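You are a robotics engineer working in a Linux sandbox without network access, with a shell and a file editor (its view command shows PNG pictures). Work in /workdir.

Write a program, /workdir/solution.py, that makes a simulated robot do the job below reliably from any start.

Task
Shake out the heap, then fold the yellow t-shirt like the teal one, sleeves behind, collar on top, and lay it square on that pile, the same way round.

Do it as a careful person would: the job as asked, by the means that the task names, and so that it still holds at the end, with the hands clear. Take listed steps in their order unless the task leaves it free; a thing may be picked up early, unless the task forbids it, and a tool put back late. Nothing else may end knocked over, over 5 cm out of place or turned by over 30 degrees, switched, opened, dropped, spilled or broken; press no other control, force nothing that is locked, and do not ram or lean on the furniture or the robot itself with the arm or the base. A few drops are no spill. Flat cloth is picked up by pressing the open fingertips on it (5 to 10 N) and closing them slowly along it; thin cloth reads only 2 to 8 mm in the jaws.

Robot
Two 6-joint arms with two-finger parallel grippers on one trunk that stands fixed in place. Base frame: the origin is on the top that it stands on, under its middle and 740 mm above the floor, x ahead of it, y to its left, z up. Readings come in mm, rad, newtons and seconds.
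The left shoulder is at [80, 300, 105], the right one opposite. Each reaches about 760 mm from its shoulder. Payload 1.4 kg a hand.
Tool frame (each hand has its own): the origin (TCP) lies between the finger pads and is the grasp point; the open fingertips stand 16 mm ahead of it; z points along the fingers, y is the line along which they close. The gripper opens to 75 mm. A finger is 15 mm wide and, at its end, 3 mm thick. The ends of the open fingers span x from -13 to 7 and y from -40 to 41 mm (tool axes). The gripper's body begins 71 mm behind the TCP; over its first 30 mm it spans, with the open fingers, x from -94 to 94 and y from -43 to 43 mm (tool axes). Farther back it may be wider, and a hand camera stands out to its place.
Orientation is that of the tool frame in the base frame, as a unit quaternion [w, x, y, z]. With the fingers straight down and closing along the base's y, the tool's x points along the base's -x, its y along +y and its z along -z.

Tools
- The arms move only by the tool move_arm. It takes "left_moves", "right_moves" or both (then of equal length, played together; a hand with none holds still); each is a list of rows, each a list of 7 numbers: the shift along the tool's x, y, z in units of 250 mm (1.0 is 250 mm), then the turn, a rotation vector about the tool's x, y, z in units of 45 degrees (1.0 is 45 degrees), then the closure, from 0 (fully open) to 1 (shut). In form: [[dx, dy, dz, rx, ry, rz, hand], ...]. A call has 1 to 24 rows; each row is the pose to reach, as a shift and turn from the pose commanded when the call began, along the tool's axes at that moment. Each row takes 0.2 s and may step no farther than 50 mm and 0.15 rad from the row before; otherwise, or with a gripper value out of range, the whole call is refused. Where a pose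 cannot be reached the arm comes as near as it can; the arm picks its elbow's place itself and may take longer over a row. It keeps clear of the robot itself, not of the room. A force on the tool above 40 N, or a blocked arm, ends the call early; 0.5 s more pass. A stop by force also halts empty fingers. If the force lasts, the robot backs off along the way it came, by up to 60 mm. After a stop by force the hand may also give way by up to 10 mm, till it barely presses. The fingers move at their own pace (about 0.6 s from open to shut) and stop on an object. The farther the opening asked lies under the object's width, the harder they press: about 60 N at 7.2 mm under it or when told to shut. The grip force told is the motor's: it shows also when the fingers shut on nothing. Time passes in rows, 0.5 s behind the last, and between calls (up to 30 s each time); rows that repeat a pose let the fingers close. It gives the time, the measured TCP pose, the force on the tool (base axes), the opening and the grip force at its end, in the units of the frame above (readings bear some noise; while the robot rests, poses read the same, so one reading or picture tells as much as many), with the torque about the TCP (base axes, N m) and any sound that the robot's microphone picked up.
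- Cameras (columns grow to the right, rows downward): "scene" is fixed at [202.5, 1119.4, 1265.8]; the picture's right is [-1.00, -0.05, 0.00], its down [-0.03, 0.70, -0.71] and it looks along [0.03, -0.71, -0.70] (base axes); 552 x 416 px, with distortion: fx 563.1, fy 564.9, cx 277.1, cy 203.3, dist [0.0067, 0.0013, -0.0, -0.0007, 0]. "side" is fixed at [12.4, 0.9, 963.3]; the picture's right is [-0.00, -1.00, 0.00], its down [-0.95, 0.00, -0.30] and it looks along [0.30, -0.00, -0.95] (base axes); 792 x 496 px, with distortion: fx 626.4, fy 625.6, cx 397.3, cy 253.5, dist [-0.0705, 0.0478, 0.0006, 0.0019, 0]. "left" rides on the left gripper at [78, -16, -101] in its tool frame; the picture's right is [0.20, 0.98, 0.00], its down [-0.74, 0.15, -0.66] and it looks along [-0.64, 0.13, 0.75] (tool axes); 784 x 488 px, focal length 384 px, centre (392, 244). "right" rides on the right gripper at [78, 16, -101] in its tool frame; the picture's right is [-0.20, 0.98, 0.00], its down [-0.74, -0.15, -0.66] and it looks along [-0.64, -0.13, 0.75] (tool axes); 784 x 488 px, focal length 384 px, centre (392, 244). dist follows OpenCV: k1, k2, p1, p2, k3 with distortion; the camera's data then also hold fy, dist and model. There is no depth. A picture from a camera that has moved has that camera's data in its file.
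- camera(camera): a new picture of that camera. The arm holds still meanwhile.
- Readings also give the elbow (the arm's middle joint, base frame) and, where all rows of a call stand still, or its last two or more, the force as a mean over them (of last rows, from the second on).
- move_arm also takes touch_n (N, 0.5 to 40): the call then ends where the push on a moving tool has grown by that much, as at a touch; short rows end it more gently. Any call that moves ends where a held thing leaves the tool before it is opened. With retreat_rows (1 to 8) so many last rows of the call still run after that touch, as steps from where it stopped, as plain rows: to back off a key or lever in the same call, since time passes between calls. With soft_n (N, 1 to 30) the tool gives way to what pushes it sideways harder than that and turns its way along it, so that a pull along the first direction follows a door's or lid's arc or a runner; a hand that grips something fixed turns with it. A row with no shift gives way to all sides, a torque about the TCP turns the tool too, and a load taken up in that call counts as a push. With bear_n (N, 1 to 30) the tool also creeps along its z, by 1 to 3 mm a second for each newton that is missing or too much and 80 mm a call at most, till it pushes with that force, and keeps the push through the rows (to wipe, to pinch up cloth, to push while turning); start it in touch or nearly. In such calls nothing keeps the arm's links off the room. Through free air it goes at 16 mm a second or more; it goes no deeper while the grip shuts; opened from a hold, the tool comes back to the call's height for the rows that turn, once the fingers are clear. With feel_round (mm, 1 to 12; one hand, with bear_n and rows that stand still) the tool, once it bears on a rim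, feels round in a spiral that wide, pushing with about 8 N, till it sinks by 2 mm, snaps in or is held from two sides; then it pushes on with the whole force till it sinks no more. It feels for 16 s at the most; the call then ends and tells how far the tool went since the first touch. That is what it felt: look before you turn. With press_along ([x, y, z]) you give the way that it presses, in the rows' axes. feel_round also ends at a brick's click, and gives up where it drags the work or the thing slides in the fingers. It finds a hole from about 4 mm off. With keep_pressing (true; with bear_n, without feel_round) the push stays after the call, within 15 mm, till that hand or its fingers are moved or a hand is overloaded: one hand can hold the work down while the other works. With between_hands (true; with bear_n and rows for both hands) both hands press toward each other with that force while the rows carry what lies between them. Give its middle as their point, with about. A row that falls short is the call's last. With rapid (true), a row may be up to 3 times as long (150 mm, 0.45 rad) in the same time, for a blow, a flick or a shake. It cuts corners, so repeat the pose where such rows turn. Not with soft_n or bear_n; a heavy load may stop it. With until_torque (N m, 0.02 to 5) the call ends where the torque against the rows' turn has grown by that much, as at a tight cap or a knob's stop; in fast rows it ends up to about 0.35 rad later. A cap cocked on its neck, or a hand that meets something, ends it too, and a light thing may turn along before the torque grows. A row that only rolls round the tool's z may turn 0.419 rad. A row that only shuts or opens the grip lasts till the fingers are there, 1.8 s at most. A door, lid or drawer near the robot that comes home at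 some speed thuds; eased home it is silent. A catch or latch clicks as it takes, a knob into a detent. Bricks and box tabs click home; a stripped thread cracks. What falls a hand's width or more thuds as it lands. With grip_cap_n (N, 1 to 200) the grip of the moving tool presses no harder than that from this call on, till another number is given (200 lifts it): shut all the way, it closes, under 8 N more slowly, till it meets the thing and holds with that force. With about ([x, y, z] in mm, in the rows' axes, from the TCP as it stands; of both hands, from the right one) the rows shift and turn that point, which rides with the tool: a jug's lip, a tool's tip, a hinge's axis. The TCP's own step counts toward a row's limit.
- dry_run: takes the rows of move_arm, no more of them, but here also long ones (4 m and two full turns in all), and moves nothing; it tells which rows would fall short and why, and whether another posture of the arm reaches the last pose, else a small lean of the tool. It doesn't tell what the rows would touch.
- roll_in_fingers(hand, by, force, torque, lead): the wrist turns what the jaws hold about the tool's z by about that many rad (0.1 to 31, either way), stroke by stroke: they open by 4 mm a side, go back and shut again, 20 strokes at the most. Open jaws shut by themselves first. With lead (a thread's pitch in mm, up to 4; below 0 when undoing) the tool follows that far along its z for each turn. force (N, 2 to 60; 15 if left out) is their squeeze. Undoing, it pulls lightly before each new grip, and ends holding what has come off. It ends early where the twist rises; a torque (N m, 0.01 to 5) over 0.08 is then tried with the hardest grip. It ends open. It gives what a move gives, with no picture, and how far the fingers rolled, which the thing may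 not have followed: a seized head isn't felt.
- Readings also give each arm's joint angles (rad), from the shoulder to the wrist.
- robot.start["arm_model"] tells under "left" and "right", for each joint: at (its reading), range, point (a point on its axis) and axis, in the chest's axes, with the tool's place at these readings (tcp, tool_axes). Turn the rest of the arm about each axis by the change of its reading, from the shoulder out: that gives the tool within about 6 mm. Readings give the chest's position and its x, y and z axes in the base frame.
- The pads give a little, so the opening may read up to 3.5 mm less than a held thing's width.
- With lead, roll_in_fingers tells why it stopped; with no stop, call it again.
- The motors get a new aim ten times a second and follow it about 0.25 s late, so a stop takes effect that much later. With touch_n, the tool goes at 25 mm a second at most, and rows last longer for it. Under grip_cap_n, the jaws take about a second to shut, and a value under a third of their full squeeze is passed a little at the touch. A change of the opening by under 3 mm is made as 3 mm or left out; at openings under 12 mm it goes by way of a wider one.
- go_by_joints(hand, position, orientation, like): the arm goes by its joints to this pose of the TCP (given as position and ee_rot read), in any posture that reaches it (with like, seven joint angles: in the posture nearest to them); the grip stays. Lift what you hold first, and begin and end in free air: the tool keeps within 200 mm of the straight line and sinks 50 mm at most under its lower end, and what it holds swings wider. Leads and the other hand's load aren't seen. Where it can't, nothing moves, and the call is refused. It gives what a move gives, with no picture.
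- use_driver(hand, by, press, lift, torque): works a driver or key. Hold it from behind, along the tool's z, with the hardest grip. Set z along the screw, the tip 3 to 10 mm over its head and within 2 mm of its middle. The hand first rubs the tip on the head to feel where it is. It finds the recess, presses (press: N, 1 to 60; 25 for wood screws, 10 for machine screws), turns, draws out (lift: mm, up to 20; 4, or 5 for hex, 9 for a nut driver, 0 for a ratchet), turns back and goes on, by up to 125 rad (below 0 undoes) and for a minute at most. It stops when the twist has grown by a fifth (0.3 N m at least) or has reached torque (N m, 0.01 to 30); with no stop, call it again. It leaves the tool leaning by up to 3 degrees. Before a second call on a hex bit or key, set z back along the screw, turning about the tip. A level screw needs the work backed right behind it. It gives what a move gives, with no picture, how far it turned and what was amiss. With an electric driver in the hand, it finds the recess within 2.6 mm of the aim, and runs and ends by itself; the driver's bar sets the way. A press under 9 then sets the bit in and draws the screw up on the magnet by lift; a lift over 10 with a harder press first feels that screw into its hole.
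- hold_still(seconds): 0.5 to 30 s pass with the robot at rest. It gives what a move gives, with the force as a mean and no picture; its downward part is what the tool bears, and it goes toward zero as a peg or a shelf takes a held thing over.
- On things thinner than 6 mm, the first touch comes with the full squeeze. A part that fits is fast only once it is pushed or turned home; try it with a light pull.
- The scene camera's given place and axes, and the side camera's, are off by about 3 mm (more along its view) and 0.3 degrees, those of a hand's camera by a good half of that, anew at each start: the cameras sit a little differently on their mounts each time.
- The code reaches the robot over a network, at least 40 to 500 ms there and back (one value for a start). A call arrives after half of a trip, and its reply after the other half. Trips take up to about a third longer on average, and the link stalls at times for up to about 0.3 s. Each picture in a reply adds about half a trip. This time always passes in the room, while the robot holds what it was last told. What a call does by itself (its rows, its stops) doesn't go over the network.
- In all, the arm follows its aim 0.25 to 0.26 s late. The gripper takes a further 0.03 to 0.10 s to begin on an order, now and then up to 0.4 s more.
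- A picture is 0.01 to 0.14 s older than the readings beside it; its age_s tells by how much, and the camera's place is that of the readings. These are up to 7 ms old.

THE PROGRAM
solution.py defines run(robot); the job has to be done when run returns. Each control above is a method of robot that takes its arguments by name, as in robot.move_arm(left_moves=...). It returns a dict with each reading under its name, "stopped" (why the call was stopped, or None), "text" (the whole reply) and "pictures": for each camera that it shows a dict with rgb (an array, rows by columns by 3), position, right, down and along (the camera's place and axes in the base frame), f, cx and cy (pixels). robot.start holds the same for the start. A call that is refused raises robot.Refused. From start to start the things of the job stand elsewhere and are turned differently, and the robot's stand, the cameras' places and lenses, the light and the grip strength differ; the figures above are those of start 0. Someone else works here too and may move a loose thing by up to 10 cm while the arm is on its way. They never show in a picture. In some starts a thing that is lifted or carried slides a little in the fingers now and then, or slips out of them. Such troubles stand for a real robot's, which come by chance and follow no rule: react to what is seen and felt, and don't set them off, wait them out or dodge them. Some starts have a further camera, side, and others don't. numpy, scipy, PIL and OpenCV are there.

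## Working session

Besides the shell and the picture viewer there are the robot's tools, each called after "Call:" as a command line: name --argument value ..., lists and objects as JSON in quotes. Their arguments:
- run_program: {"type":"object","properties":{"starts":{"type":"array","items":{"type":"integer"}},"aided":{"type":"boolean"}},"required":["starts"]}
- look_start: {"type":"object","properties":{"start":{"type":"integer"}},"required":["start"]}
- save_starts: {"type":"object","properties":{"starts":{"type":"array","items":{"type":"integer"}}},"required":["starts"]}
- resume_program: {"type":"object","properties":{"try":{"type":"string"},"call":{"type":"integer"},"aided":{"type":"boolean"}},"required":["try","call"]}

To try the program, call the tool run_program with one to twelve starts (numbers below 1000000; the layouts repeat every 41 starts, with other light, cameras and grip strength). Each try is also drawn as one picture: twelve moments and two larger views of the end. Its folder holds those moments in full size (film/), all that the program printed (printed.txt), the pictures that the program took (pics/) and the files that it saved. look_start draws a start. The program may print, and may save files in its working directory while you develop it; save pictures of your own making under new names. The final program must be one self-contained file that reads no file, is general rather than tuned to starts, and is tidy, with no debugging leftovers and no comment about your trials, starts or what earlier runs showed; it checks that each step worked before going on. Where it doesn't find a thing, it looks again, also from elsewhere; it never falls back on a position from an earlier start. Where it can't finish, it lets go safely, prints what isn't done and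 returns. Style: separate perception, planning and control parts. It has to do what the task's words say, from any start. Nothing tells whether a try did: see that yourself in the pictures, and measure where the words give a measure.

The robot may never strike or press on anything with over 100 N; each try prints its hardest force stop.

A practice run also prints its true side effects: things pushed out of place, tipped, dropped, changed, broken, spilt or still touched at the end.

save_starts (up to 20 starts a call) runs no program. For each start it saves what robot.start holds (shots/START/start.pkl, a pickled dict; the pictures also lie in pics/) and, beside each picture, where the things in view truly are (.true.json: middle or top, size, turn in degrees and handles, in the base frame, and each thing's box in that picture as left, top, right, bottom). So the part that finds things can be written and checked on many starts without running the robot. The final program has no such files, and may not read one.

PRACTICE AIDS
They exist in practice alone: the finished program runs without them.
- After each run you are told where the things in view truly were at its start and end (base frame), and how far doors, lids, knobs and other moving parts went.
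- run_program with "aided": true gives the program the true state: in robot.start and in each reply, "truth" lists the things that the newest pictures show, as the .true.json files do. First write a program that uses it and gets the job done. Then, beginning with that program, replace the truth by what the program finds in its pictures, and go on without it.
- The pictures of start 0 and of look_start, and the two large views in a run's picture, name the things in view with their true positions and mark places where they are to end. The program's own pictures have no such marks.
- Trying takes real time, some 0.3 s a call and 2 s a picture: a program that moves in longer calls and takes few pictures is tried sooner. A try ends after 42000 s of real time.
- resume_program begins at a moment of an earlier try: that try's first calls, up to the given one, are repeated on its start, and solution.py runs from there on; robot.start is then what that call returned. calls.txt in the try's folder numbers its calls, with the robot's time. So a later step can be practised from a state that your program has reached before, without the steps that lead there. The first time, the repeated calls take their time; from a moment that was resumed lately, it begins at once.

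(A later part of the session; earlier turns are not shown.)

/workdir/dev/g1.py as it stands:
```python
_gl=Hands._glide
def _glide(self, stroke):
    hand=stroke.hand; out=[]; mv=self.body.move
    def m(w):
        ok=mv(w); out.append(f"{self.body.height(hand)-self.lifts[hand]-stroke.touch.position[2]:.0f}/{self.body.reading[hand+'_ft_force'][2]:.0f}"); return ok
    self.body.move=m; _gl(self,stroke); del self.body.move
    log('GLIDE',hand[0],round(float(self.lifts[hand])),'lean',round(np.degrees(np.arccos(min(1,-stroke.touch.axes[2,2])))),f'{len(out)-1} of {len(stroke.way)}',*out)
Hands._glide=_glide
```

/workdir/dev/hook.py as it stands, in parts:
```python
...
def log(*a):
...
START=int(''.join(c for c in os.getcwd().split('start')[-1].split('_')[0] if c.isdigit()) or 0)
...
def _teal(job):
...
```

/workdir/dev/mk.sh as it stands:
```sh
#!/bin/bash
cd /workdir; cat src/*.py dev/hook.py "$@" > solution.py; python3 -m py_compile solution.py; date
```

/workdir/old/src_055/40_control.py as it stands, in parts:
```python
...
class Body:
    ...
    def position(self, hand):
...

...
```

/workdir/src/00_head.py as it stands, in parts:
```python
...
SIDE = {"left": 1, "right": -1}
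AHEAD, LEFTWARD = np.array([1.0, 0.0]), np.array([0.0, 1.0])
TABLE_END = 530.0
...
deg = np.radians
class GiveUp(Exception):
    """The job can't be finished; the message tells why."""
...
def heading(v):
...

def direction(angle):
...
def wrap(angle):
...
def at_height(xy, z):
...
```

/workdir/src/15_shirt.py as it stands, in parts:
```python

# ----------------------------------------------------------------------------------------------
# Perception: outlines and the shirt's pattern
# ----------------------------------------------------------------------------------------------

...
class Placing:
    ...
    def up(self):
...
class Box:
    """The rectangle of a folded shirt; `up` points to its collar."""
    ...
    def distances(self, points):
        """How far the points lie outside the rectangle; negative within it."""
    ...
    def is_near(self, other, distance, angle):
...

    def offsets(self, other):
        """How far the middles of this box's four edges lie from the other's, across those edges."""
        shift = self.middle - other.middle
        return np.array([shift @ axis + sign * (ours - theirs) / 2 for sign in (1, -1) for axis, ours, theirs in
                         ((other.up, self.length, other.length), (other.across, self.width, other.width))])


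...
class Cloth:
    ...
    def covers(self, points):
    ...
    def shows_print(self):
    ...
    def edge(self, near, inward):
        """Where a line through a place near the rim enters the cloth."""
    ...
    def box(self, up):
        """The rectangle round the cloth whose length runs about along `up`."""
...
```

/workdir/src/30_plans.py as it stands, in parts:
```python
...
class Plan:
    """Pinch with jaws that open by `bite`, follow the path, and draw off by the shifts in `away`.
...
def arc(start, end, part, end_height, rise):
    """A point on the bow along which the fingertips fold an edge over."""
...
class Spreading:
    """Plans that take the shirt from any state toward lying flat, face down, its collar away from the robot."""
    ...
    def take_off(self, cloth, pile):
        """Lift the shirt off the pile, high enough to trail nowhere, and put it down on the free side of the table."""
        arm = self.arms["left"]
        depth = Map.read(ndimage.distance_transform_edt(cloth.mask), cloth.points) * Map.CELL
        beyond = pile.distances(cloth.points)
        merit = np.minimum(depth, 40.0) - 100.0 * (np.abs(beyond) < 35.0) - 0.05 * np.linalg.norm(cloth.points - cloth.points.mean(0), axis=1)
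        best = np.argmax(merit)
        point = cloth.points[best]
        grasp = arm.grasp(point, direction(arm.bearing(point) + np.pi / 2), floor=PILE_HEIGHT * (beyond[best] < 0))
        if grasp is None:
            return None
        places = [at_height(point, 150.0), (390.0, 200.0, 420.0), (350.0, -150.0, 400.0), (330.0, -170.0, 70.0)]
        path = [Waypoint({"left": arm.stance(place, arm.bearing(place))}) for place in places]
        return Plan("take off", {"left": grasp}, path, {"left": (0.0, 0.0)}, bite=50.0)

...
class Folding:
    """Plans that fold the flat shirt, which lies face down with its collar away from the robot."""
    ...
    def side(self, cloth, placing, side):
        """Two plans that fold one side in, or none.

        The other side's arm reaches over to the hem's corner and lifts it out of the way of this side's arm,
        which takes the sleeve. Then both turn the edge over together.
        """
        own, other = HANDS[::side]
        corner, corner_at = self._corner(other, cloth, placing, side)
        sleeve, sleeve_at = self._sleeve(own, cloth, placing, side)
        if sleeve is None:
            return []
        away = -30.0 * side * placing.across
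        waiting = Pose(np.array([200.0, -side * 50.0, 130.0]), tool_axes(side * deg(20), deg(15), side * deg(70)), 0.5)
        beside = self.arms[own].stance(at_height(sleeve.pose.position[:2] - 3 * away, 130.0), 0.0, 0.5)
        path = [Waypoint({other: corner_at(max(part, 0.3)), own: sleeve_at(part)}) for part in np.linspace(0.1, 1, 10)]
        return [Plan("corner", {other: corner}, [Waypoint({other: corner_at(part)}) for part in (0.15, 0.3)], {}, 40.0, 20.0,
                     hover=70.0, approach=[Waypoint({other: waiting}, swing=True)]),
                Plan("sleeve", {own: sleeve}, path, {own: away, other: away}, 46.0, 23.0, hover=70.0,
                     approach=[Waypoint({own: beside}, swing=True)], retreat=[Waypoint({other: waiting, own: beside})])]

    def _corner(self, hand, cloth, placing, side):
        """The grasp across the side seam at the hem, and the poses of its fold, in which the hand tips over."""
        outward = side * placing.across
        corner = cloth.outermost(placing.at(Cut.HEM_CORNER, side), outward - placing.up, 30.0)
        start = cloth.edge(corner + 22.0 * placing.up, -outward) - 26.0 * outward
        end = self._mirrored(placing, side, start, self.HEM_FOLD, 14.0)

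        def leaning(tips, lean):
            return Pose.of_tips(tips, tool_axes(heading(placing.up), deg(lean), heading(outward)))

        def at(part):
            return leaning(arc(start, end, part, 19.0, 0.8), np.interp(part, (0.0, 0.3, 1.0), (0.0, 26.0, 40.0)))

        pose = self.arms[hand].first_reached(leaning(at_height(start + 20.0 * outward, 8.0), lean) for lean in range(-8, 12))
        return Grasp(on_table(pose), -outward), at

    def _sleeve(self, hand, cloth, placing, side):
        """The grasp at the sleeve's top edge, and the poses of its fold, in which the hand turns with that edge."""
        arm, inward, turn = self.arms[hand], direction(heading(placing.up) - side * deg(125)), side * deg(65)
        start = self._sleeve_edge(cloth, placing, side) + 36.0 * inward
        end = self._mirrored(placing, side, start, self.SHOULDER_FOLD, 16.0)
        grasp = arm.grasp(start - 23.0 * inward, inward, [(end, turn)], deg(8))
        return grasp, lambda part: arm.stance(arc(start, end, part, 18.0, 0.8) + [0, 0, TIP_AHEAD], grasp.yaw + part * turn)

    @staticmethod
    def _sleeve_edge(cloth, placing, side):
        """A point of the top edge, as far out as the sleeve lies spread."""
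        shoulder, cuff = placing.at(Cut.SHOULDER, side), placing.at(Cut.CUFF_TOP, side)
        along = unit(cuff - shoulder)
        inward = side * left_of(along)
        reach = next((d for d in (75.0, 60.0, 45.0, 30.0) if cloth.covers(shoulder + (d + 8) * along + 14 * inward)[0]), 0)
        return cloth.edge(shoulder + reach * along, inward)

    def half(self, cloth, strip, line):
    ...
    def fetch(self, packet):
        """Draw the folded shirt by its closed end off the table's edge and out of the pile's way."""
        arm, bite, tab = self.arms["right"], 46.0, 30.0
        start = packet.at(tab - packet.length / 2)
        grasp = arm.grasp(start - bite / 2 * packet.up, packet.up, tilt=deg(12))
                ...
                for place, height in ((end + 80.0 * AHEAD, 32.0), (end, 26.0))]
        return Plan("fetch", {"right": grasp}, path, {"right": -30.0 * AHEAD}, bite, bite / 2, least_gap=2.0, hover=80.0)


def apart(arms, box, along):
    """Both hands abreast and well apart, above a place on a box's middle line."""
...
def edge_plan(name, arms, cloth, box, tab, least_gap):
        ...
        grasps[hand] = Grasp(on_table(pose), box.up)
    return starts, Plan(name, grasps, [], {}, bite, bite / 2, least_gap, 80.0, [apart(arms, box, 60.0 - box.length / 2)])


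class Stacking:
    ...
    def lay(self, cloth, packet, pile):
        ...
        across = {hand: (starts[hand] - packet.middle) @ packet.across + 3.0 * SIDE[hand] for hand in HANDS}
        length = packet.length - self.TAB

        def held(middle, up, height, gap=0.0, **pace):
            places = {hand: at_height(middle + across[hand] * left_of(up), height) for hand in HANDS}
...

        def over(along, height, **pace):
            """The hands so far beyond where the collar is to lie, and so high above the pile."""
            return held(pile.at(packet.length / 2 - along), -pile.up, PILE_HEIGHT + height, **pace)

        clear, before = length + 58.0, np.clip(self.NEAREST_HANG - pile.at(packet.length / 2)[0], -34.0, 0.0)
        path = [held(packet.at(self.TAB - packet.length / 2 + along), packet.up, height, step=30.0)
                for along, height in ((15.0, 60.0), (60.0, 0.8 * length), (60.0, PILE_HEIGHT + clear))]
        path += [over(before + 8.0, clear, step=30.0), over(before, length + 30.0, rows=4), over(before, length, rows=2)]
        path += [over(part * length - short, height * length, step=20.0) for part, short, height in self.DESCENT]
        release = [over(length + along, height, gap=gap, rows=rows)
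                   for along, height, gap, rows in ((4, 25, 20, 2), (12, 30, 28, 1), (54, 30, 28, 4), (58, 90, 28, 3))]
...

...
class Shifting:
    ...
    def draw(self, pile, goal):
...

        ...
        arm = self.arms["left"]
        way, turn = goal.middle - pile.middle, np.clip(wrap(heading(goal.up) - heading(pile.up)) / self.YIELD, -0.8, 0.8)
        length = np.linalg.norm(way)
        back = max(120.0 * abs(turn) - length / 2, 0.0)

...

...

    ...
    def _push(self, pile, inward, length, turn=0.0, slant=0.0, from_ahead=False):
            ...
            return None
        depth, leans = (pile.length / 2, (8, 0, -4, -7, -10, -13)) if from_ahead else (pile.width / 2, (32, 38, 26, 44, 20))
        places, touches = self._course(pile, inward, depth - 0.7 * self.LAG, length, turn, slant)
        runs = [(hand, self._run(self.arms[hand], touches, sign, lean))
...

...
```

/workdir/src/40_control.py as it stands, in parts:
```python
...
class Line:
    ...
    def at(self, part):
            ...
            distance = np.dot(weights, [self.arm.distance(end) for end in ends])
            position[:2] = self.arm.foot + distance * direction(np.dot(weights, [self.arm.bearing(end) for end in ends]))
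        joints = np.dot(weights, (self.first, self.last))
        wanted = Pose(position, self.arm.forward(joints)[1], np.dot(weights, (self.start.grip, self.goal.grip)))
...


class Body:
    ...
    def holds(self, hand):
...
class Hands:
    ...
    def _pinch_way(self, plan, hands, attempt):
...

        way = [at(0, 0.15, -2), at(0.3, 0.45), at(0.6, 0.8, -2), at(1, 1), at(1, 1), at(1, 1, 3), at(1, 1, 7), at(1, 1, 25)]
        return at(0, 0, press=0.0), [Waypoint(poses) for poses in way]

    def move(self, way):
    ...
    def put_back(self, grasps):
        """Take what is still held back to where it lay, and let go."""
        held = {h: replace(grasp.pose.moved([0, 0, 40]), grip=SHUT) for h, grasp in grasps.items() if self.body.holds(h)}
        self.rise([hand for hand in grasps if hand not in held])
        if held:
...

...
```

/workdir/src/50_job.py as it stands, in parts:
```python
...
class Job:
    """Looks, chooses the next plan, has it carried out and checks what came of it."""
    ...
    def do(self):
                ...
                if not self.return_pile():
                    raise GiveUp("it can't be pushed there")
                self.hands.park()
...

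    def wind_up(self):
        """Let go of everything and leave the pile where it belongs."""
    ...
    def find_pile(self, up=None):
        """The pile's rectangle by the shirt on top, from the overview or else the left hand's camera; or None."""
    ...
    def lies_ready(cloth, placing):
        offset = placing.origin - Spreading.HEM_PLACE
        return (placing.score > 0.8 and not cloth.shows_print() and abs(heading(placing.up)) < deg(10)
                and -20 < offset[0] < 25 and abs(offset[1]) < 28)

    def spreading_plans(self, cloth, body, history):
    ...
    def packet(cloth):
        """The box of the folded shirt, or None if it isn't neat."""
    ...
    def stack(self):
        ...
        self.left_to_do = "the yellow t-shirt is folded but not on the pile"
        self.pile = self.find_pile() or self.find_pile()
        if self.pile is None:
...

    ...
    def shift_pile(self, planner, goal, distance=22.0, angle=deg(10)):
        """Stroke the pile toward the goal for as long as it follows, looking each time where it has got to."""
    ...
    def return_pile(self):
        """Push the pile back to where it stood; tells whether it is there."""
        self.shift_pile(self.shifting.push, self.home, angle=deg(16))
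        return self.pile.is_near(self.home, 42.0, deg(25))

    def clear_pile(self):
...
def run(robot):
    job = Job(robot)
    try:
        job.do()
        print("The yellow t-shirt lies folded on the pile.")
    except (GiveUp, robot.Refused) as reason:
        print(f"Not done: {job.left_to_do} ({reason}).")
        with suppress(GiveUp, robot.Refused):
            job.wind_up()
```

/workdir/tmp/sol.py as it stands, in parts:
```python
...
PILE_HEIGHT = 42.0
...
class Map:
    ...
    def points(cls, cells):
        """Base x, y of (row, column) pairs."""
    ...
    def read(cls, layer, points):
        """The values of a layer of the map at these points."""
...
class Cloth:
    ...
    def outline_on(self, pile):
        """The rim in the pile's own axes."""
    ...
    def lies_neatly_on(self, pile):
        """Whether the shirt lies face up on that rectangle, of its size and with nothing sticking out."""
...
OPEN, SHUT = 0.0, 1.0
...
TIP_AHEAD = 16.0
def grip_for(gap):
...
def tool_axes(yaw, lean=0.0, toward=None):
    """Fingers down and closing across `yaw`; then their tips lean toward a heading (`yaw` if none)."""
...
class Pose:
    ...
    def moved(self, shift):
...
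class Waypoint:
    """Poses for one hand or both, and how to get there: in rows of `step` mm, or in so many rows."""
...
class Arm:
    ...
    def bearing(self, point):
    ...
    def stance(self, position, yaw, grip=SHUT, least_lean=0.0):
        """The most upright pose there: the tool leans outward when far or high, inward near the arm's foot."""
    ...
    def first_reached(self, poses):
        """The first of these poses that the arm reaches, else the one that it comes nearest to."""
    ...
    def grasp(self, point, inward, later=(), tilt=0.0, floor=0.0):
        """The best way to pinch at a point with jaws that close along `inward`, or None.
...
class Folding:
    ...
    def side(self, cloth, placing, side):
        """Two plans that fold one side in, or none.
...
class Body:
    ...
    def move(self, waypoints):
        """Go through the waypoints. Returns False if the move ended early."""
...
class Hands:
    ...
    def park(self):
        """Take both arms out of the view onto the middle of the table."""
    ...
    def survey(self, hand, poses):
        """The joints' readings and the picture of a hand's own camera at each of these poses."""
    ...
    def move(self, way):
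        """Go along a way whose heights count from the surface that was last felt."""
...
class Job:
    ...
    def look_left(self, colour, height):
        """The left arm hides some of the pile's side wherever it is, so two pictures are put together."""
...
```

View /workdir/tmp/a.png

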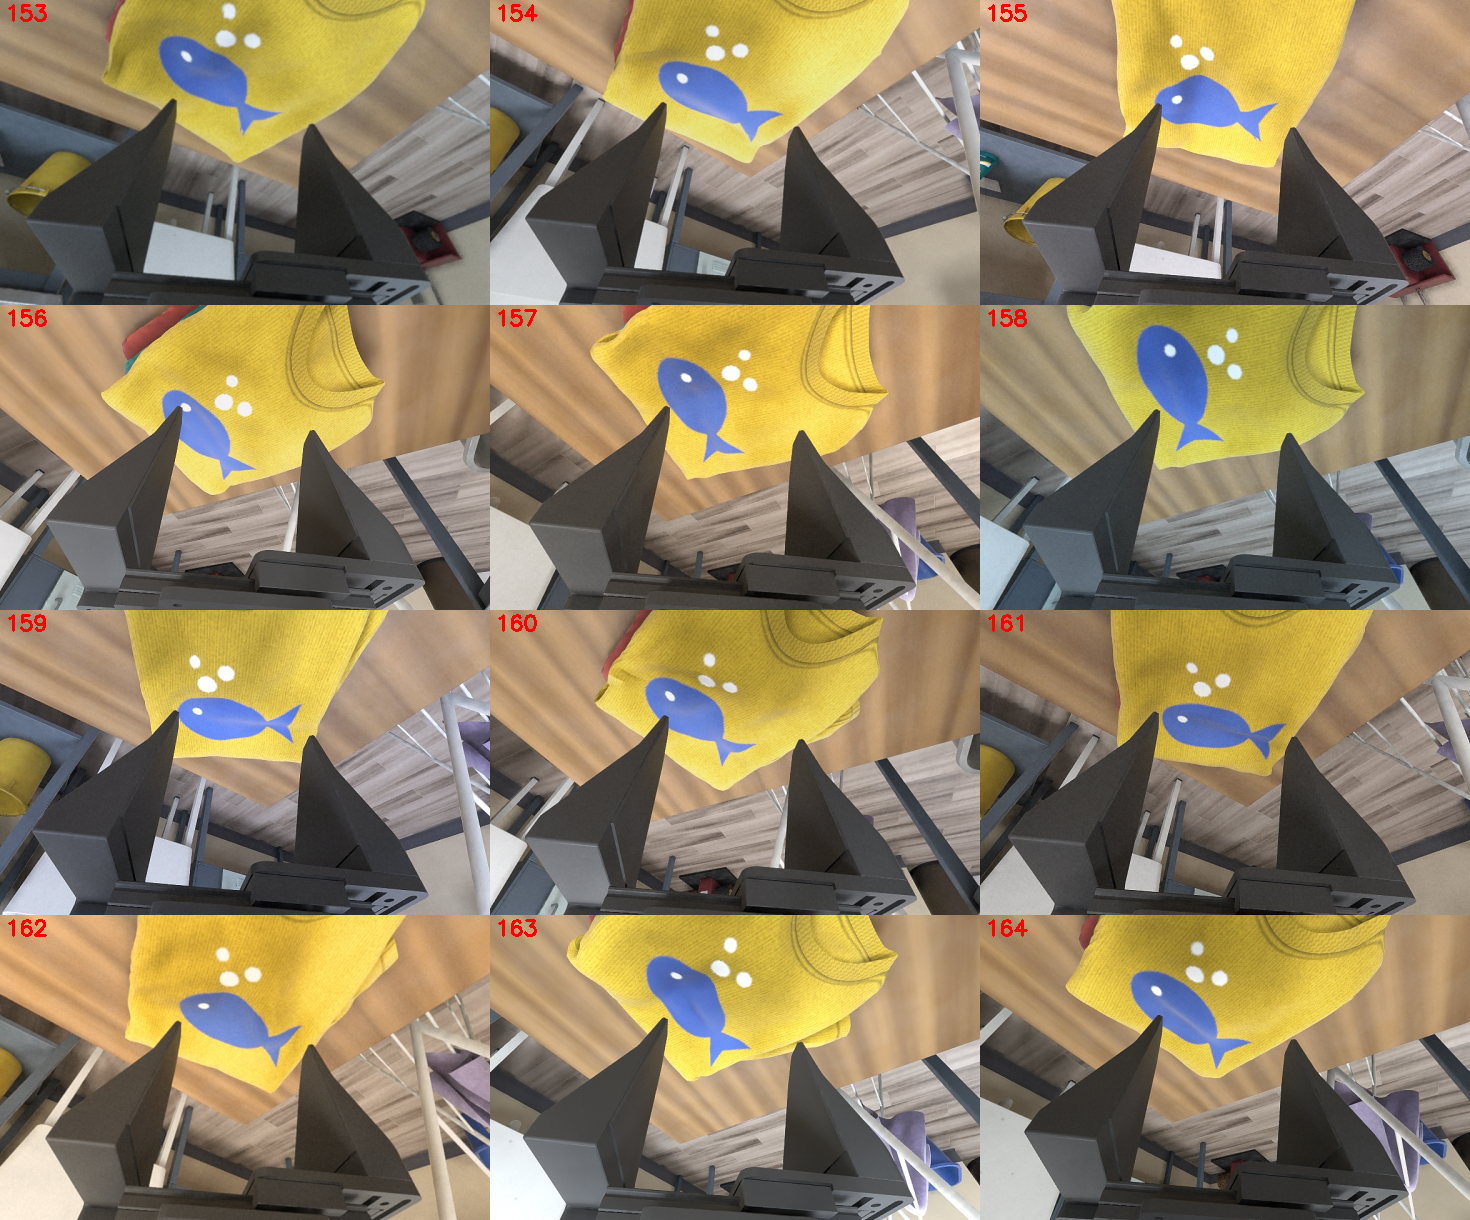

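View /workdir/runs/065_start163/film.png

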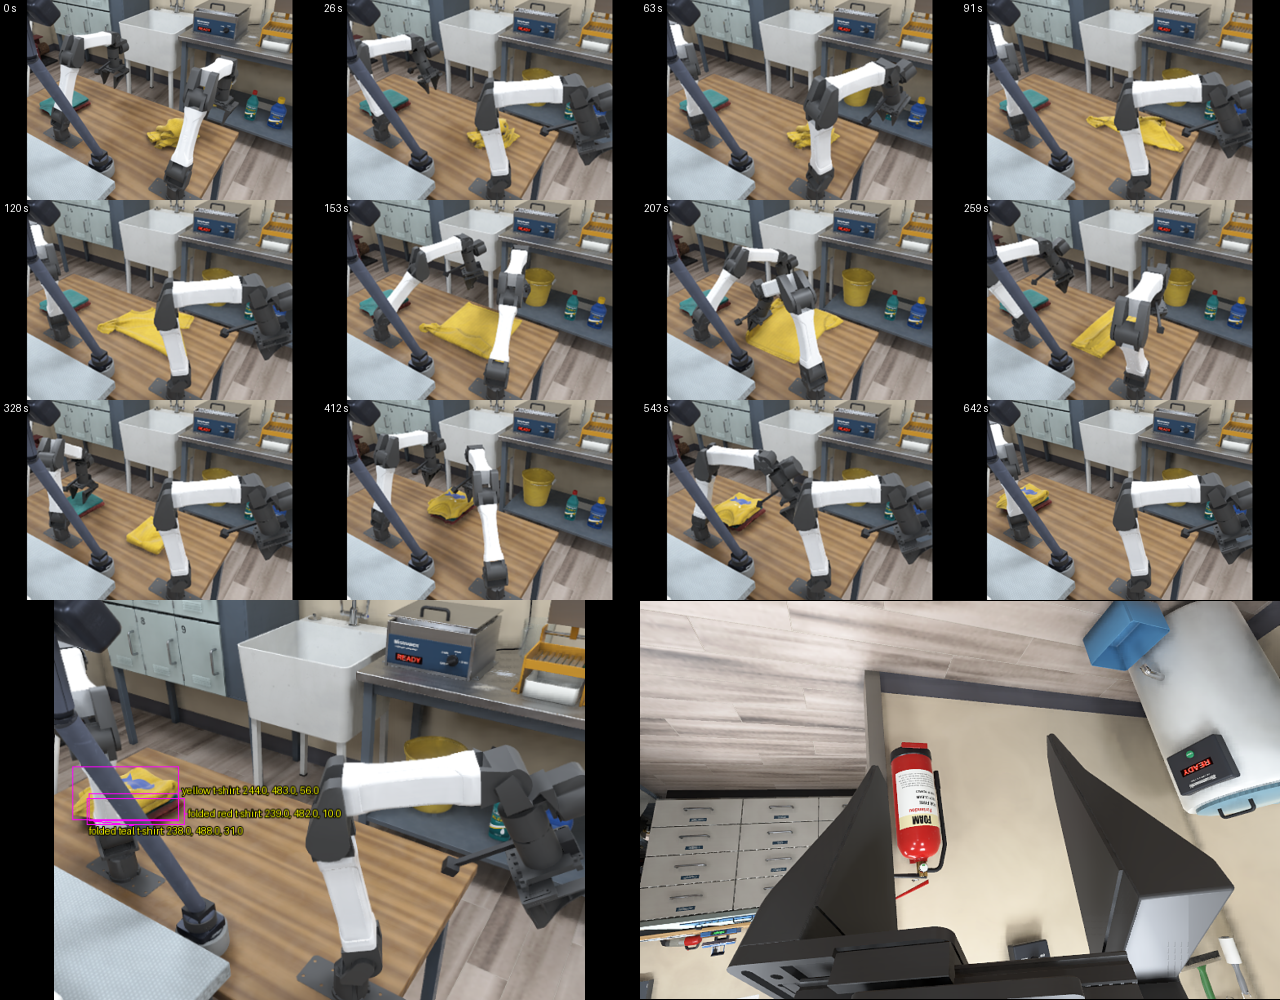

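```bash
cd /workdir && for d in runs/06[45]_start*; do echo -n "${d#runs/0}: "; grep "cam side\|cam left" $d/log.txt | grep -v "top=None" | tail -1 | sed 's/.*open=/open=/; s/own=.*//' | tr '\n' ' '; done; echo; ls shots | wc -l; python3 - <<'E'
import json,glob
f=sorted(glob.glob('/workdir/shots/*/pics/*side.true.json'))[0]
print(json.dumps(json.load(open(f)))[:1500])
E
```

```text
64_start141: open=0.3 top=84.0  64_start142: open=0.26 top=81.0  64_start143: open=0.28 top=83.0  64_start144: open=0.29 top=83.0  64_start145: open=0.27 top=81.0  64_start146: open=0.28 top=83.0  64_start147: open=0.28 top=79.0  64_start148: open=0.55 top=36.0  64_start149: open=0.29 top=76.0  64_start150: open=0.28 top=76.0  64_start151: open=0.27 top=81.0  64_start152: open=0.29 top=82.0  65_start153: open=0.29 top=82.0  65_start154: open=0.28 top=81.0  65_start155: open=0.28 top=81.0  65_start156: open=0.26 top=82.0  65_start157: open=0.28 top=80.0  65_start158: open=0.28 top=80.0  65_start159: open=0.28 top=80.0  65_start160: open=0.28 top=86.0  65_start161: open=0.27 top=75.0  65_start162: open=0.31 top=81.0  65_start163: open=0.28 top=84.0  65_start164: open=0.27 top=76.0  
60
{"time_s": 0.0, "things": [{"name": "yellow t-shirt", "centre": [327.0, -139.0, 32.0], "corners": [[279.0, -22.0, 8.0], [229.0, -95.0, 2.0], [398.0, -239.0, 4.0], [428.0, -190.0, 4.0]], "top_z": 111.0, "own_corners": [[406.0, -135.0, 1.0], [334.0, -144.0, 1.0], [278.0, -41.0, 1.0], [382.0, -216.0, 1.0]], "lies_open": 0.21, "neck": [243.0, -117.0, 5.0], "box": [412, 191, 542, 311]}, {"name": "folded teal t-shirt", "centre": [245.0, 495.0, 31.0], "size": [189.0, 229.0, 21.0], "yaw": 94.0, "tilt": 0, "foot_top_z": [21.0, 42.0], "box": [17, 244, 116, 372]}, {"name": "folded red t-shirt", "centre": [244.0, 490.0, 10.0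], "size": [189.0, 229.0, 21.0], "yaw": 91.0, "tilt": 0, "foot_top_z": [-2.0, 22.0], "box": [52, 231, 148, 368]}]}
```

```bash
cd /workdir && for d in runs/065_start{153,157,161,163,164}; do echo -n "${d#runs/0}: "; grep -E "cam side|PLAN" $d/log.txt | sed 's/.*top=\([0-9.]*\).*/\1/; s/PLAN \([a-z]*\).*/\1/' | uniq | tr '\n' ' ' | cut -c1-330; echo; done
```

```text
65_start153: 111.0 drag 111.0 44.0 ends 44.0 25.0 ends 25.0 hem 25.0 corner 25.0 sleeve 47.0 50.0 corner 50.0 sleeve 53.0 50.0 half 50.0 44.0 fetch 44.0 lay 44.0 82.0 pat 82.0 

65_start157: 111.0 drag 111.0 50.0 ends 50.0 27.0 ends 27.0 29.0 hem 29.0 25.0 corner 25.0 sleeve 56.0 37.0 corner 37.0 sleeve 52.0 40.0 half 40.0 38.0 fetch 38.0 37.0 lay 37.0 75.0 pat 76.0 80.0 

65_start161: 111.0 drag 111.0 44.0 ends 44.0 28.0 ends 28.0 34.0 hem 34.0 27.0 hem 27.0 35.0 corner 35.0 sleeve 50.0 33.0 corner 33.0 sleeve 52.0 32.0 half 32.0 34.0 fetch 34.0 38.0 lay 38.0 76.0 pat 76.0 75.0 

65_start163: 111.0 drag 111.0 65.0 ends 65.0 22.0 ends 22.0 29.0 hem 29.0 27.0 corner 27.0 sleeve 57.0 42.0 corner 42.0 sleeve 57.0 48.0 half 48.0 46.0 fetch 46.0 45.0 lay 45.0 84.0 pat 84.0 

65_start164: 111.0 drag 111.0 46.0 ends 46.0 23.0 ends 23.0 32.0 hem 32.0 26.0 corner 26.0 sleeve 58.0 36.0 corner 36.0 sleeve 52.0 38.0 half 38.0 fetch 38.0 lay 38.0 76.0 pat 76.0 
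```

```bash
cd /workdir && echo MOVED: $(grep -l "^MOVED" runs/*/log.txt 2>/dev/null | tr '\n' ' '); echo REFUSED: $(grep -l "^REFUSED" runs/0[4-6]*/log.txt 2>/dev/null| tr '\n' ' '); echo "follow False:"; grep -c "^follow False" runs/0[56]*/log.txt | grep -v ":0" | tr '\n' ' '; echo; echo "pinch False:"; grep -c "^pinch False" runs/0[56]*/log.txt | grep -v ":0" | tr '\n' ' '; echo; grep -h "left the\|leaves\|slip" runs/0[56]*/log.txt | cut -c1-200 | head -5; awk 'length>120{print FILENAME": "FNR": "length}' src/*.py; python3 - <<'E'
import ast,re,glob
src=''.join(open(f).read() for f in sorted(glob.glob('/workdir/src/*.py')))
t=ast.parse(src)
names=set()
for n in ast.walk(t):
    if isinstance(n,(ast.FunctionDef,ast.ClassDef)): names.add(n.name)
    elif isinstance(n,ast.Name) and isinstance(n.ctx,ast.Store): names.add(n.id)
    elif isinstance(n,ast.Attribute) and isinstance(n.ctx,ast.Store): names.add(n.attr)
    elif isinstance(n,ast.alias): names.add(n.asname or n.name)
    elif isinstance(n,ast.arg): names.add(n.arg)
for n in sorted(names):
    if len(re.findall(r'\b'+re.escape(n)+r'\b',src))<2: print('unused',n)
E
```

```text
MOVED: runs/024_start25/log.txt runs/055_start114/log.txt
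REFUSED:
follow False:
runs/053_start119/log.txt:1 
pinch False:
runs/053_start119/log.txt:3 runs/053_start122/log.txt:1 runs/055_start126/log.txt:3 runs/064_start148/log.txt:1 runs/065_start156/log.txt:3 
#89 t=238.5 real 57 move_arm n=16 | r [493, -157, 30] gap 0.0/37 F [1, 1, 1] stopped in row 16 (right hand): the held thing left the tool; the commanded pose is now the measured one
#117 t=301.4 real 47 move_arm n=14 | l [488, 45, 76] gap 2.8/54 F [2, 0, 2] | r [497, -59, 69] gap 0.0/42 F [1, 0, 0] stopped in row 13 (right hand): the held thing left the tool; the commanded pose i
src/30_plans.py: 85: 142
src/30_plans.py: 176: 125
src/30_plans.py: 194: 125
src/30_plans.py: 203: 124
src/30_plans.py: 211: 123
src/30_plans.py: 239: 121
src/30_plans.py: 257: 121
src/30_plans.py: 287: 121
src/30_plans.py: 342: 121
src/30_plans.py: 383: 124
src/40_control.py: 25: 121
src/40_control.py: 229: 124
src/40_control.py: 270: 121
unused LEFTWARD
```

```bash
cd /workdir && for d in runs/024_start25 runs/055_start114; do echo == $d; grep -B7 -A6 -m1 "^MOVED" $d/log.txt | cut -c1-210; done
```

```text
== runs/024_start25
#12 t=120.6 real 0 go_by_joints n=0 | r [189, -537, 225] gap 45.4/0 F [0, 0, -1] 
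#13 t=None cam scene open=0.93 top=23.0 own=[[135, -136, 17], [157, 157, 13], [505, 171, 20], [484, -186, 17]] neck=[549, -7, -26]
LOOK
placing [139.0, -6.4] -8.21
#14 t=124.5 real 2 move_arm n=13 | l [174, 146, 82] gap 35.6/0 F [2, 1, 0] | r [477, -217, 83] gap 33.1/0 F [-4, -2, -2] 
PLAN flap True {'left': ([171.0, 147.0], 2, 18), 'right': ([478.0, -214.0], 27, 18)}
#15 t=None cam scene open=0.93 top=23.0 own=[[135, -136, 17], [157, 157, 13], [505, 171, 20], [484, -186, 17]] neck=[549, -7, -26]
MOVED
#16 t=128.0 real 2 move_arm n=13 | l [190, 541, 225] gap 35.6/0 F [0, -1, 0] | r [194, -544, 232] gap 33.1/0 F [1, -1, 1] 
#17 t=None cam scene open=0.93 top=23.0 own=[[135, -136, 17], [157, 157, 13], [505, 171, 20], [484, -186, 17]] neck=[549, -7, -26]
LOOK
placing [140.4, -6.0] -8.36
box mid [338.0, -25.0] up -3 L 392 W 353 over 43
#18 t=128.9 real 1 move_arm n=1 | l [189, 541, 225] gap 35.6/0 F [1, -1, -2] | r [194, -544, 232] gap 33.1/0 F [2, -1, 1] 
== runs/055_start114
fit BODY 0.3 [336.8, -146.4] 19
fit HEM 0.55 [338.0, -150.3] 20
fit TOP 0.44 [709.6, 59.0] -153
#14 t=33.0 real 3 move_arm n=15 | l [359, 336, 173] gap 57.1/0 F [0, 1, 1] | r [350, -455, 170] gap 37.4/0 F [-2, 1, -1] 
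#15 t=36.7 real 2 move_arm n=12 | l [318, 106, 124] gap 40.9/0 F [0, 1, 1] | r [433, -309, 122] gap 40.3/0 F [-2, 0, -1] 
PLAN ends True {'left': ([316.0, 106.0], -145, 0), 'right': ([434.0, -308.0], 21, 0)}
#16 t=None cam side open=0.35 top=51.0 own=[[430, -315, 2], [421, -191, 44], [320, 102, 5], [496, -229, 6]] neck=[331, -133, 13]
MOVED
#17 t=38.5 real 1 move_arm n=3 | l [316, 107, 124] gap 44.1/0 F [0, 0, 0] | r [433, -309, 124] gap 44.7/0 F [-2, 0, 0] 
#18 t=39.9 real 1 move_arm n=3 | l [318, 107, 188] gap 44.1/0 F [1, -1, -1] | r [435, -309, 187] gap 44.7/0 F [-1, 0, -1] 
#19 t=43.6 real 2 move_arm n=14 | l [345, 381, 213] gap 44.1/0 F [3, 0, 3] | r [327, -478, 212] gap 44.7/0 F [3, -1, 3] 
#20 t=46.7 real 2 move_arm n=12 | l [190, 540, 230] gap 44.1/0 F [1, 1, 2] | r [190, -540, 230] gap 44.7/0 F [0, -2, 2] 
#21 t=None cam side open=0.35 top=51.0 own=[[430, -315, 2], [421, -191, 44], [320, 102, 5], [496, -229, 6]] neck=[331, -133, 13]
LOOK
```

```bash
cd /workdir && python3 - <<'E'
import re
def sub(f,a,b):
    s=open(f).read(); assert s.count(a)==1,(f,a,s.count(a)); open(f,'w').write(s.replace(a,b))
sub('src/00_head.py','AHEAD, LEFTWARD = np.array([1.0, 0.0]), np.array([0.0, 1.0])','AHEAD = np.array([1.0, 0.0])')
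s=open('src/15_shirt.py').read()
i=s.index('\n    def offsets(self, other):'); j=s.index('\n\n# ------',i)
open('src/15_shirt.py','w').write(s[:i]+s[j:])
h=open('dev/hook.py').read()
if 'Box.offsets' not in h:
    open('dev/hook.py','a').write('''
Box.offsets=lambda s,o: np.array([(s.middle-o.middle)@a+g*(u-t)/2 for g in (1,-1) for a,u,t in ((o.up,s.length,o.length),(o.across,s.width,o.width))])
''')
P='src/30_plans.py'
sub(P,'''        beyond = pile.distances(cloth.points)
        merit = np.minimum(depth, 40.0) - 100.0 * (np.abs(beyond) < 35.0) - 0.05 * np.linalg.norm(cloth.points - cloth.points.mean(0), axis=1)
        best = np.argmax(merit)
''','''        beyond, off_middle = pile.distances(cloth.points), np.linalg.norm(cloth.points - cloth.points.mean(0), axis=1)
        best = np.argmax(np.minimum(depth, 40.0) - 100.0 * (np.abs(beyond) < 35.0) - 0.05 * off_middle)
''')
sub(P,'''        path = [Waypoint({other: corner_at(max(part, 0.3)), own: sleeve_at(part)}) for part in np.linspace(0.1, 1, 10)]
        return [Plan("corner", {other: corner}, [Waypoint({other: corner_at(part)}) for part in (0.15, 0.3)], {}, 40.0, 20.0,
                     hover=70.0, approach=[Waypoint({other: waiting}, swing=True)]),
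                Plan("sleeve", {own: sleeve}, path, {own: away, other: away}, 46.0, 23.0, hover=70.0,
''','''        lift = [Waypoint({other: corner_at(part)}) for part in (0.15, 0.3)]
        path = [Waypoint({other: corner_at(max(part, 0.3)), own: sleeve_at(part)}) for part in np.linspace(0.1, 1, 10)]
        return [Plan("corner", {other: corner}, lift, {}, bite=40.0, draw=20.0, hover=70.0,
                     approach=[Waypoint({other: waiting}, swing=True)]),
                Plan("sleeve", {own: sleeve}, path, {own: away, other: away}, bite=46.0, draw=23.0, hover=70.0,
''')
sub(P,'''        pose = self.arms[hand].first_reached(leaning(at_height(start + 20.0 * outward, 8.0), lean) for lean in range(-8, 12))
''','''        touch = at_height(start + 20.0 * outward, 8.0)
        pose = self.arms[hand].first_reached(leaning(touch, lean) for lean in range(-8, 12))
''')
sub(P,'''        return grasp, lambda part: arm.stance(arc(start, end, part, 18.0, 0.8) + [0, 0, TIP_AHEAD], grasp.yaw + part * turn)
''','''
        def at(part):
            return arm.stance(arc(start, end, part, 18.0, 0.8) + [0, 0, TIP_AHEAD], grasp.yaw + part * turn)

        return grasp, at
''')
sub(P,'''        reach = next((d for d in (75.0, 60.0, 45.0, 30.0) if cloth.covers(shoulder + (d + 8) * along + 14 * inward)[0]), 0)
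        return cloth.edge(shoulder + reach * along, inward)
''','''        spread = [far for far in (30.0, 45.0, 60.0, 75.0) if cloth.covers(shoulder + (far + 8) * along + 14 * inward)]
        return cloth.edge(shoulder + max(spread, default=0.0) * along, inward)
''')
sub(P,'''        return Plan("fetch", {"right": grasp}, path, {"right": -30.0 * AHEAD}, bite, bite / 2, least_gap=2.0, hover=80.0)
''','''        return Plan("fetch", {"right": grasp}, path, {"right": -30.0 * AHEAD}, bite, draw=bite / 2, least_gap=2.0,
                    hover=80.0)
''')
sub(P,'''    return starts, Plan(name, grasps, [], {}, bite, bite / 2, least_gap, 80.0, [apart(arms, box, 60.0 - box.length / 2)])
''','''    return starts, Plan(name, grasps, [], {}, bite, draw=bite / 2, least_gap=least_gap, hover=80.0,
                        approach=[apart(arms, box, 60.0 - box.length / 2)])
''')
sub(P,'''        length = packet.length - self.TAB

''','''        length, collar = packet.length - self.TAB, packet.length / 2 - 3.0

''')
sub(P,"held(pile.at(packet.length / 2 - along), -pile.up","held(pile.at(collar - along), -pile.up")
sub(P,"np.clip(self.NEAREST_HANG - pile.at(packet.length / 2)[0], -34.0, 0.0)","np.clip(self.NEAREST_HANG - pile.at(collar)[0], -34.0, 0.0)")
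sub(P,'''        path += [over(before + 8.0, clear, step=30.0), over(before, length + 30.0, rows=4), over(before, length, rows=2)]
''','''        path += [over(before + 8.0, clear, step=30.0),
                 over(before, length + 30.0, rows=4), over(before, length, rows=2)]
''')
sub(P,'''        way, turn = goal.middle - pile.middle, np.clip(wrap(heading(goal.up) - heading(pile.up)) / self.YIELD, -0.8, 0.8)
        length = np.linalg.norm(way)
''','''        way, length = goal.middle - pile.middle, np.linalg.norm(goal.middle - pile.middle)
        turn = np.clip(wrap(heading(goal.up) - heading(pile.up)) / self.YIELD, -0.8, 0.8)
''')
sub(P,'''        depth, leans = (pile.length / 2, (8, 0, -4, -7, -10, -13)) if from_ahead else (pile.width / 2, (32, 38, 26, 44, 20))
''','''        depth = (pile.length if from_ahead else pile.width) / 2
        leans = (8, 0, -4, -7, -10, -13) if from_ahead else (32, 38, 26, 44, 20)
''')
C='src/40_control.py'
sub(C,'''            position[:2] = self.arm.foot + distance * direction(np.dot(weights, [self.arm.bearing(end) for end in ends]))
''','''            bearing = np.dot(weights, [self.arm.bearing(end) for end in ends])
            position[:2] = self.arm.foot + distance * direction(bearing)
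''')
sub(C,'''        way = [at(0, 0.15, -2), at(0.3, 0.45), at(0.6, 0.8, -2), at(1, 1), at(1, 1), at(1, 1, 3), at(1, 1, 7), at(1, 1, 25)]
        return at(0, 0, press=0.0), [Waypoint(poses) for poses in way]
''','''        closing = [at(0, 0.15, -2), at(0.3, 0.45), at(0.6, 0.8, -2), at(1, 1), at(1, 1)]
        lifting = [at(1, 1, height) for height in (3, 7, 25)]
        return at(0, 0, press=0.0), [Waypoint(poses) for poses in closing + lifting]
''')
sub(C,'''        held = {h: replace(grasp.pose.moved([0, 0, 40]), grip=SHUT) for h, grasp in grasps.items() if self.body.holds(h)}
''','''        held = {h: replace(grasps[h].pose.moved([0, 0, 40]), grip=SHUT) for h in grasps if self.body.holds(h)}
''')
J='src/50_job.py'
sub(J,'''        offset = placing.origin - Spreading.HEM_PLACE
        return (placing.score > 0.8 and not cloth.shows_print() and abs(heading(placing.up)) < deg(10)
                and -20 < offset[0] < 25 and abs(offset[1]) < 28)
''','''        """Whether the shirt lies flat, face down and in its place, with room for the fingers before its hem."""
        ahead, aside = placing.origin - Spreading.HEM_PLACE
        return (placing.score > 0.8 and not cloth.shows_print() and abs(heading(placing.up)) < deg(10)
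                and Folding.HEM_FOLD * abs(placing.up[1]) - 14 < ahead < 25 and abs(aside) < 28)
''')
sub(J,"self.pile = self.find_pile() or self.find_pile()","self.pile = self.find_pile()")
sub(J,'''        """Push the pile back to where it stood; tells whether it is there."""
        self.shift_pile(self.shifting.push, self.home, angle=deg(16))
        return self.pile.is_near(self.home, 42.0, deg(25))
''','''        """Push the pile back to where it stood; tells whether it is seen there, its top shirt still in shape."""
        self.shift_pile(self.shifting.push, self.home, angle=deg(16))
        seen = self.find_pile(self.pile.up)
        return seen is not None and seen.is_near(self.home, 42.0, deg(25))
''')
sub(J,'''raise GiveUp("it can't be pushed there")''','''raise GiveUp("pushing doesn't bring it there")''')
sub(J,'''    job = Job(robot)
    try:
        job.do()
        print("The yellow t-shirt lies folded on the pile.")
    except (GiveUp, robot.Refused) as reason:
        print(f"Not done: {job.left_to_do} ({reason}).")
        with suppress(GiveUp, robot.Refused):
            job.wind_up()
''','''    """Do the job; whatever keeps it from being finished, the hands let go and are put away."""
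    job = Job(robot)
    try:
        job.do()
        print("The yellow t-shirt lies folded on the pile.")
    except Exception as reason:
        print(f"Not done: {job.left_to_do} ({reason}).")
        with suppress(Exception):
            job.wind_up()
''')
E
awk 'length>120{print FILENAME": "FNR": "length}' src/*.py; grep -n LEFTWARD dev/*.py tmp/*.py src/*.py | head -3; sed -n 150,160p src/15_shirt.py
```

```text
tmp/sol.py:21:AHEAD, LEFTWARD = np.array([1.0, 0.0]), np.array([0.0, 1.0])

    def at(self, along, across=0.0):
        return self.middle + along * self.up + across * self.across

    def distances(self, points):
        """How far the points lie outside the rectangle; negative within it."""
        local = np.abs((points - self.middle) @ np.array([self.up, self.across]).T)
        return (local - [self.length / 2, self.width / 2]).max(-1)

    def measures(self, length, width, tolerance):
        """Whether it has about this size, with nothing sticking far out."""
```

```bash
cd /workdir && cat > dev/v4.py <<'E'
def _final(job):
    if job.home is not None:
        a=job.body.arms['left']; q=np.minimum(job.pile.middle,(400,520)); job.hands.survey('left',[a.stance(at_height(q,165.0),a.bearing(q),OPEN)]); log('TRUE',_teal(job)); job.hands.park()
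_do=Job.do
def _d(job):
    try: _do(job)
    except Exception: log(traceback.format_exc()); raise
    _final(job)
Job.do=_d
E
cat > dev/p1.py <<'E'
_st=Job.stack
def _stack(job):
    ok=_st(job)
    if ok and START%2==0:
        a=job.body.arms['left']; p=job.pile; way=[]
        def at(along,across,z): return Waypoint({'left':Pose(at_height(p.at(along,across),z),tool_axes(heading(-p.up)),grip_for(60.0))},rows=2)
        way=[replace(at(50,0,160),rows=0,swing=True)]
        for along in (50,20,-10,-40,-70):
            for across in (-20,20):
                way+=[at(along,across,112),at(along,across,PILE_HEIGHT+TIP_AHEAD+6),at(along,across,PILE_HEIGHT+TIP_AHEAD+6),at(along,across,112)]
        log('PLAN press',job.body.move(way+[at(-70,0,160)]))
        laid=job.look_left(is_yellow,job.LAID_HEIGHT); job.pile_top=is_yellow,job.LAID_HEIGHT,laid.outline_on(p); log('RES2',laid.lies_neatly_on(p))
    return ok
Job.stack=_stack
E
dev/mk.sh dev/v4.py dev/g1.py dev/p1.py && EXEC="Job.spread=lambda s:None; Job.fold=lambda s:True; Box.distances=lambda s,p:-1+0*np.asarray(p)[...,0]; Job.find_pile=lambda s,*a: Box(np.array([397.,160]),-AHEAD,229,189); Cloth.lies_neatly_on=lambda s,p:True" timeout 500 python3 dev/fake.py 19 058_start123 124 | grep -v "^#" | cut -c1-160 | head -24; cat dev/fake.py | head -50
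```

```text
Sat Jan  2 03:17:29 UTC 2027
The yellow t-shirt lies folded on the pile.
LOOK
LOOK
box mid [298.0, -50.0] up 0 L 216 W 177 over 3 [175, 175, 175, 176, 178]
PLAN lay True {'left': ([198.0, 27.0], -102, 28), 'right': ([202.0, -127.0], 102, 28)}
feel True {'l': -15.1, 'r': -12.4}
pinch True [4, 4]
follow True [4, 4]
LOOK
TRUE [('red', [218.0, 528.0], 19), ('teal', [216.0, 532.0], 22)]
PLAN pat
LOOK
TRUE [('red', [218.0, 528.0], 19), ('teal', [216.0, 532.0], 22)]
RES True
BACK True mid [397.0, 160.0] up -180 L 229 W 189 over 0 mid [397.0, 160.0] up -180 L 229 W 189 over 0
TRUE [('red', [218.0, 528.0], 19), ('teal', [216.0, 532.0], 22)]

"""a kinematic stand-in for the robot, to catch plain errors before a run"""
import sys,os,pickle,json,glob,copy,numpy as np
from scipy.spatial.transform import Rotation as Rot
class Fake:
    class Refused(Exception): pass
    def __init__(s,n,run=None,k=None):
        s.start=pickle.load(open(f'/workdir/shots/{n}/start.pkl','rb'))
        s.start['truth']=json.load(open(f'/workdir/shots/{n}/pics/000_side.true.json'))['things']
        s.st=copy.deepcopy(s.start); s.pics=dict(s.start['pictures'])
        if run:
            sys.path.insert(0,'/workdir/dev'); from view import shots,loadpic
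            T=[x for x in shots(glob.glob(f'/workdir/runs/{run}')[0]) if x['n']==int(k)][0]; s.pics['side']=loadpic(T['f'])
            for t in s.start['truth']+s.st['truth']:
                if 'yellow' in t['name']: t.update(own_corners=T['own'],neck=T['neck'])
    def out(s):
        import solution as S
        for h in ('left','right'):
            q=s.st[h+'_ee_rot']; a=S.Arm(s.start['arm_model'][h],np.array(s.start['chest position']))
            s.st[h+'_joint angles']=np.insert(a.nearest(S.Pose(np.array(s.st[h+'_position']),Rot.from_quat([*q[1:],q[0]]).as_matrix()))[0],2,0).tolist()
        return dict(s.st,text='',stopped=None)
    def camera(s,camera): return dict(s.out(),pictures={camera:s.pics[camera]})
    def dry_run(s,**kw): return dict(text='all rows are reached',stopped=None)
    def hold_still(s,seconds): s.st['time']+=seconds; return s.out()
    def go_by_joints(s,hand,position,orientation,like=None):
        s.st[hand+'_position']=list(position); s.st[hand+'_ee_rot']=list(orientation); s.st['time']+=2; return s.out()
    def move_arm(s,rapid=False,**kw):
        for h in ('left','right'):
            if h+'_moves' not in kw: continue
            m=np.array(kw[h+'_moves']); assert len(m)<=24
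            q=s.st[h+'_ee_rot']; R=Rot.from_quat([*q[1:],q[0]]); k=3 if rapid else 1
            mm=np.r_[np.zeros((1,7)),m]
            assert np.linalg.norm(np.diff(mm[:,:3],axis=0),axis=1).max()*250<=50*k
            rr=Rot.from_rotvec(mm[:,3:6]*np.pi/4); assert (rr[:-1].inv()*rr[1:]).magnitude().max()<=0.15*k
            if np.linalg.norm(np.diff(mm[:,3:6],axis=0),axis=1).max()*np.pi/4>0.15*k: print('rotvec step',np.linalg.norm(np.diff(mm[:,3:6],axis=0),axis=1).max()*np.pi/4)
            s.st[h+'_position']=(np.array(s.st[h+'_position'])+R.apply(m[-1,:3]*250)).tolist()
            q=(R*rr[-1]).as_quat(); s.st[h+'_ee_rot']=[q[3],*q[:3]]; s.st[h+'_finger_gap']=round(max(75*(1-m[-1,6]),4),1); s.st[h+'_finger_force']=50.*(m[-1,6]>.95)
        s.st['time']=round(s.st['time']+0.7+0.2*len(m),1)
        return s.out()
if __name__=='__main__':
    n=int(sys.argv[1]); d=f'/workdir/tmp/fake_start{n}'; os.makedirs(d,exist_ok=True); os.chdir(d)
    if os.path.exists('log.txt'): os.remove('log.txt')
    sys.path.insert(0,'/workdir'); import solution
    if os.environ.get('NOPRINT'): solution.Cloth.shows_print=lambda s: False
    if os.environ.get('STEPS'): solution.Job.SPREADING_STEPS=int(os.environ['STEPS'])
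    solution.Calibration.true_arm=lambda c: c.model.corrected(np.radians([.5,-.5,1,5,-3,3]),np.array([2.,-3,1]))
    if os.environ.get('EXEC'): exec(os.environ['EXEC'],solution.__dict__)
    solution.run(Fake(n,*sys.argv[2:])); print(open('log.txt').read() if os.path.exists('log.txt') else '')
```

```bash
cd /workdir && k=$(grep -B12 -m1 "PLAN corner" runs/065_start153/log.txt | grep "cam side" | tail -1 | sed 's/^#\([0-9]*\).*/\1/'); echo $k; grep -m2 "PLAN corner\|PLAN sleeve" runs/065_start153/log.txt; EXEC="Job.ATTEMPTS=1; Box.measures=lambda *a: True; Job.stack=lambda s: False" timeout 500 python3 dev/fake.py 20 065_start153 $k | grep -v "^#" | grep -v "^LOOK\|^feel\|^pinch" | cut -c1-160 | head -24
```

```text
75
PLAN corner True {'right': ([164.0, 151.0], -1, 8)}
PLAN sleeve True {'left': ([487.0, 174.0], -36, 13)}
Not done: the yellow t-shirt is not folded (the attempts are used up).
fit BODY 0.84 [134.4, -1.5] -1
fit BODY 0.84 [134.4, -1.5] -1
PLAN corner True {'right': ([164.0, 150.0], -1, 5)}
follow True [4]
PLAN sleeve True {'left': ([487.0, 174.0], -36, 8)}
follow True [4, 4]
fit RIGHT 0.88 [133.5, 3.0] -1
PLAN corner True {'left': ([160.0, -151.0], -1, 6)}
follow True [4]
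PLAN sleeve True {'right': ([497.0, -185.0], 34, 8)}
follow True [4, 4]
box mid [343.0, -3.0] up -0 L 418 W 327 over 31 [311, 307, 306, 364, 379]
PLAN half True {'left': ([148.0, 141.0], -102, 28), 'right': ([148.0, -146.0], 102, 28)}
follow True [4, 4]
box mid [342.0, -4.0] up -0 L 417 W 326 over 29 [310, 305, 304, 362, 377]
PLAN fetch True {'right': ([141.0, -4.0], 90, 12)}
follow True [4]
box mid [341.0, -5.0] up -0 L 413 W 324 over 29 [307, 303, 302, 358, 374]
Traceback (most recent call last):
  File "/workdir/solution.py", line 1825, in _d
    try: _do(job)
         ~~~^^^^^
  File "/workdir/solution.py", line 1508, in do
```

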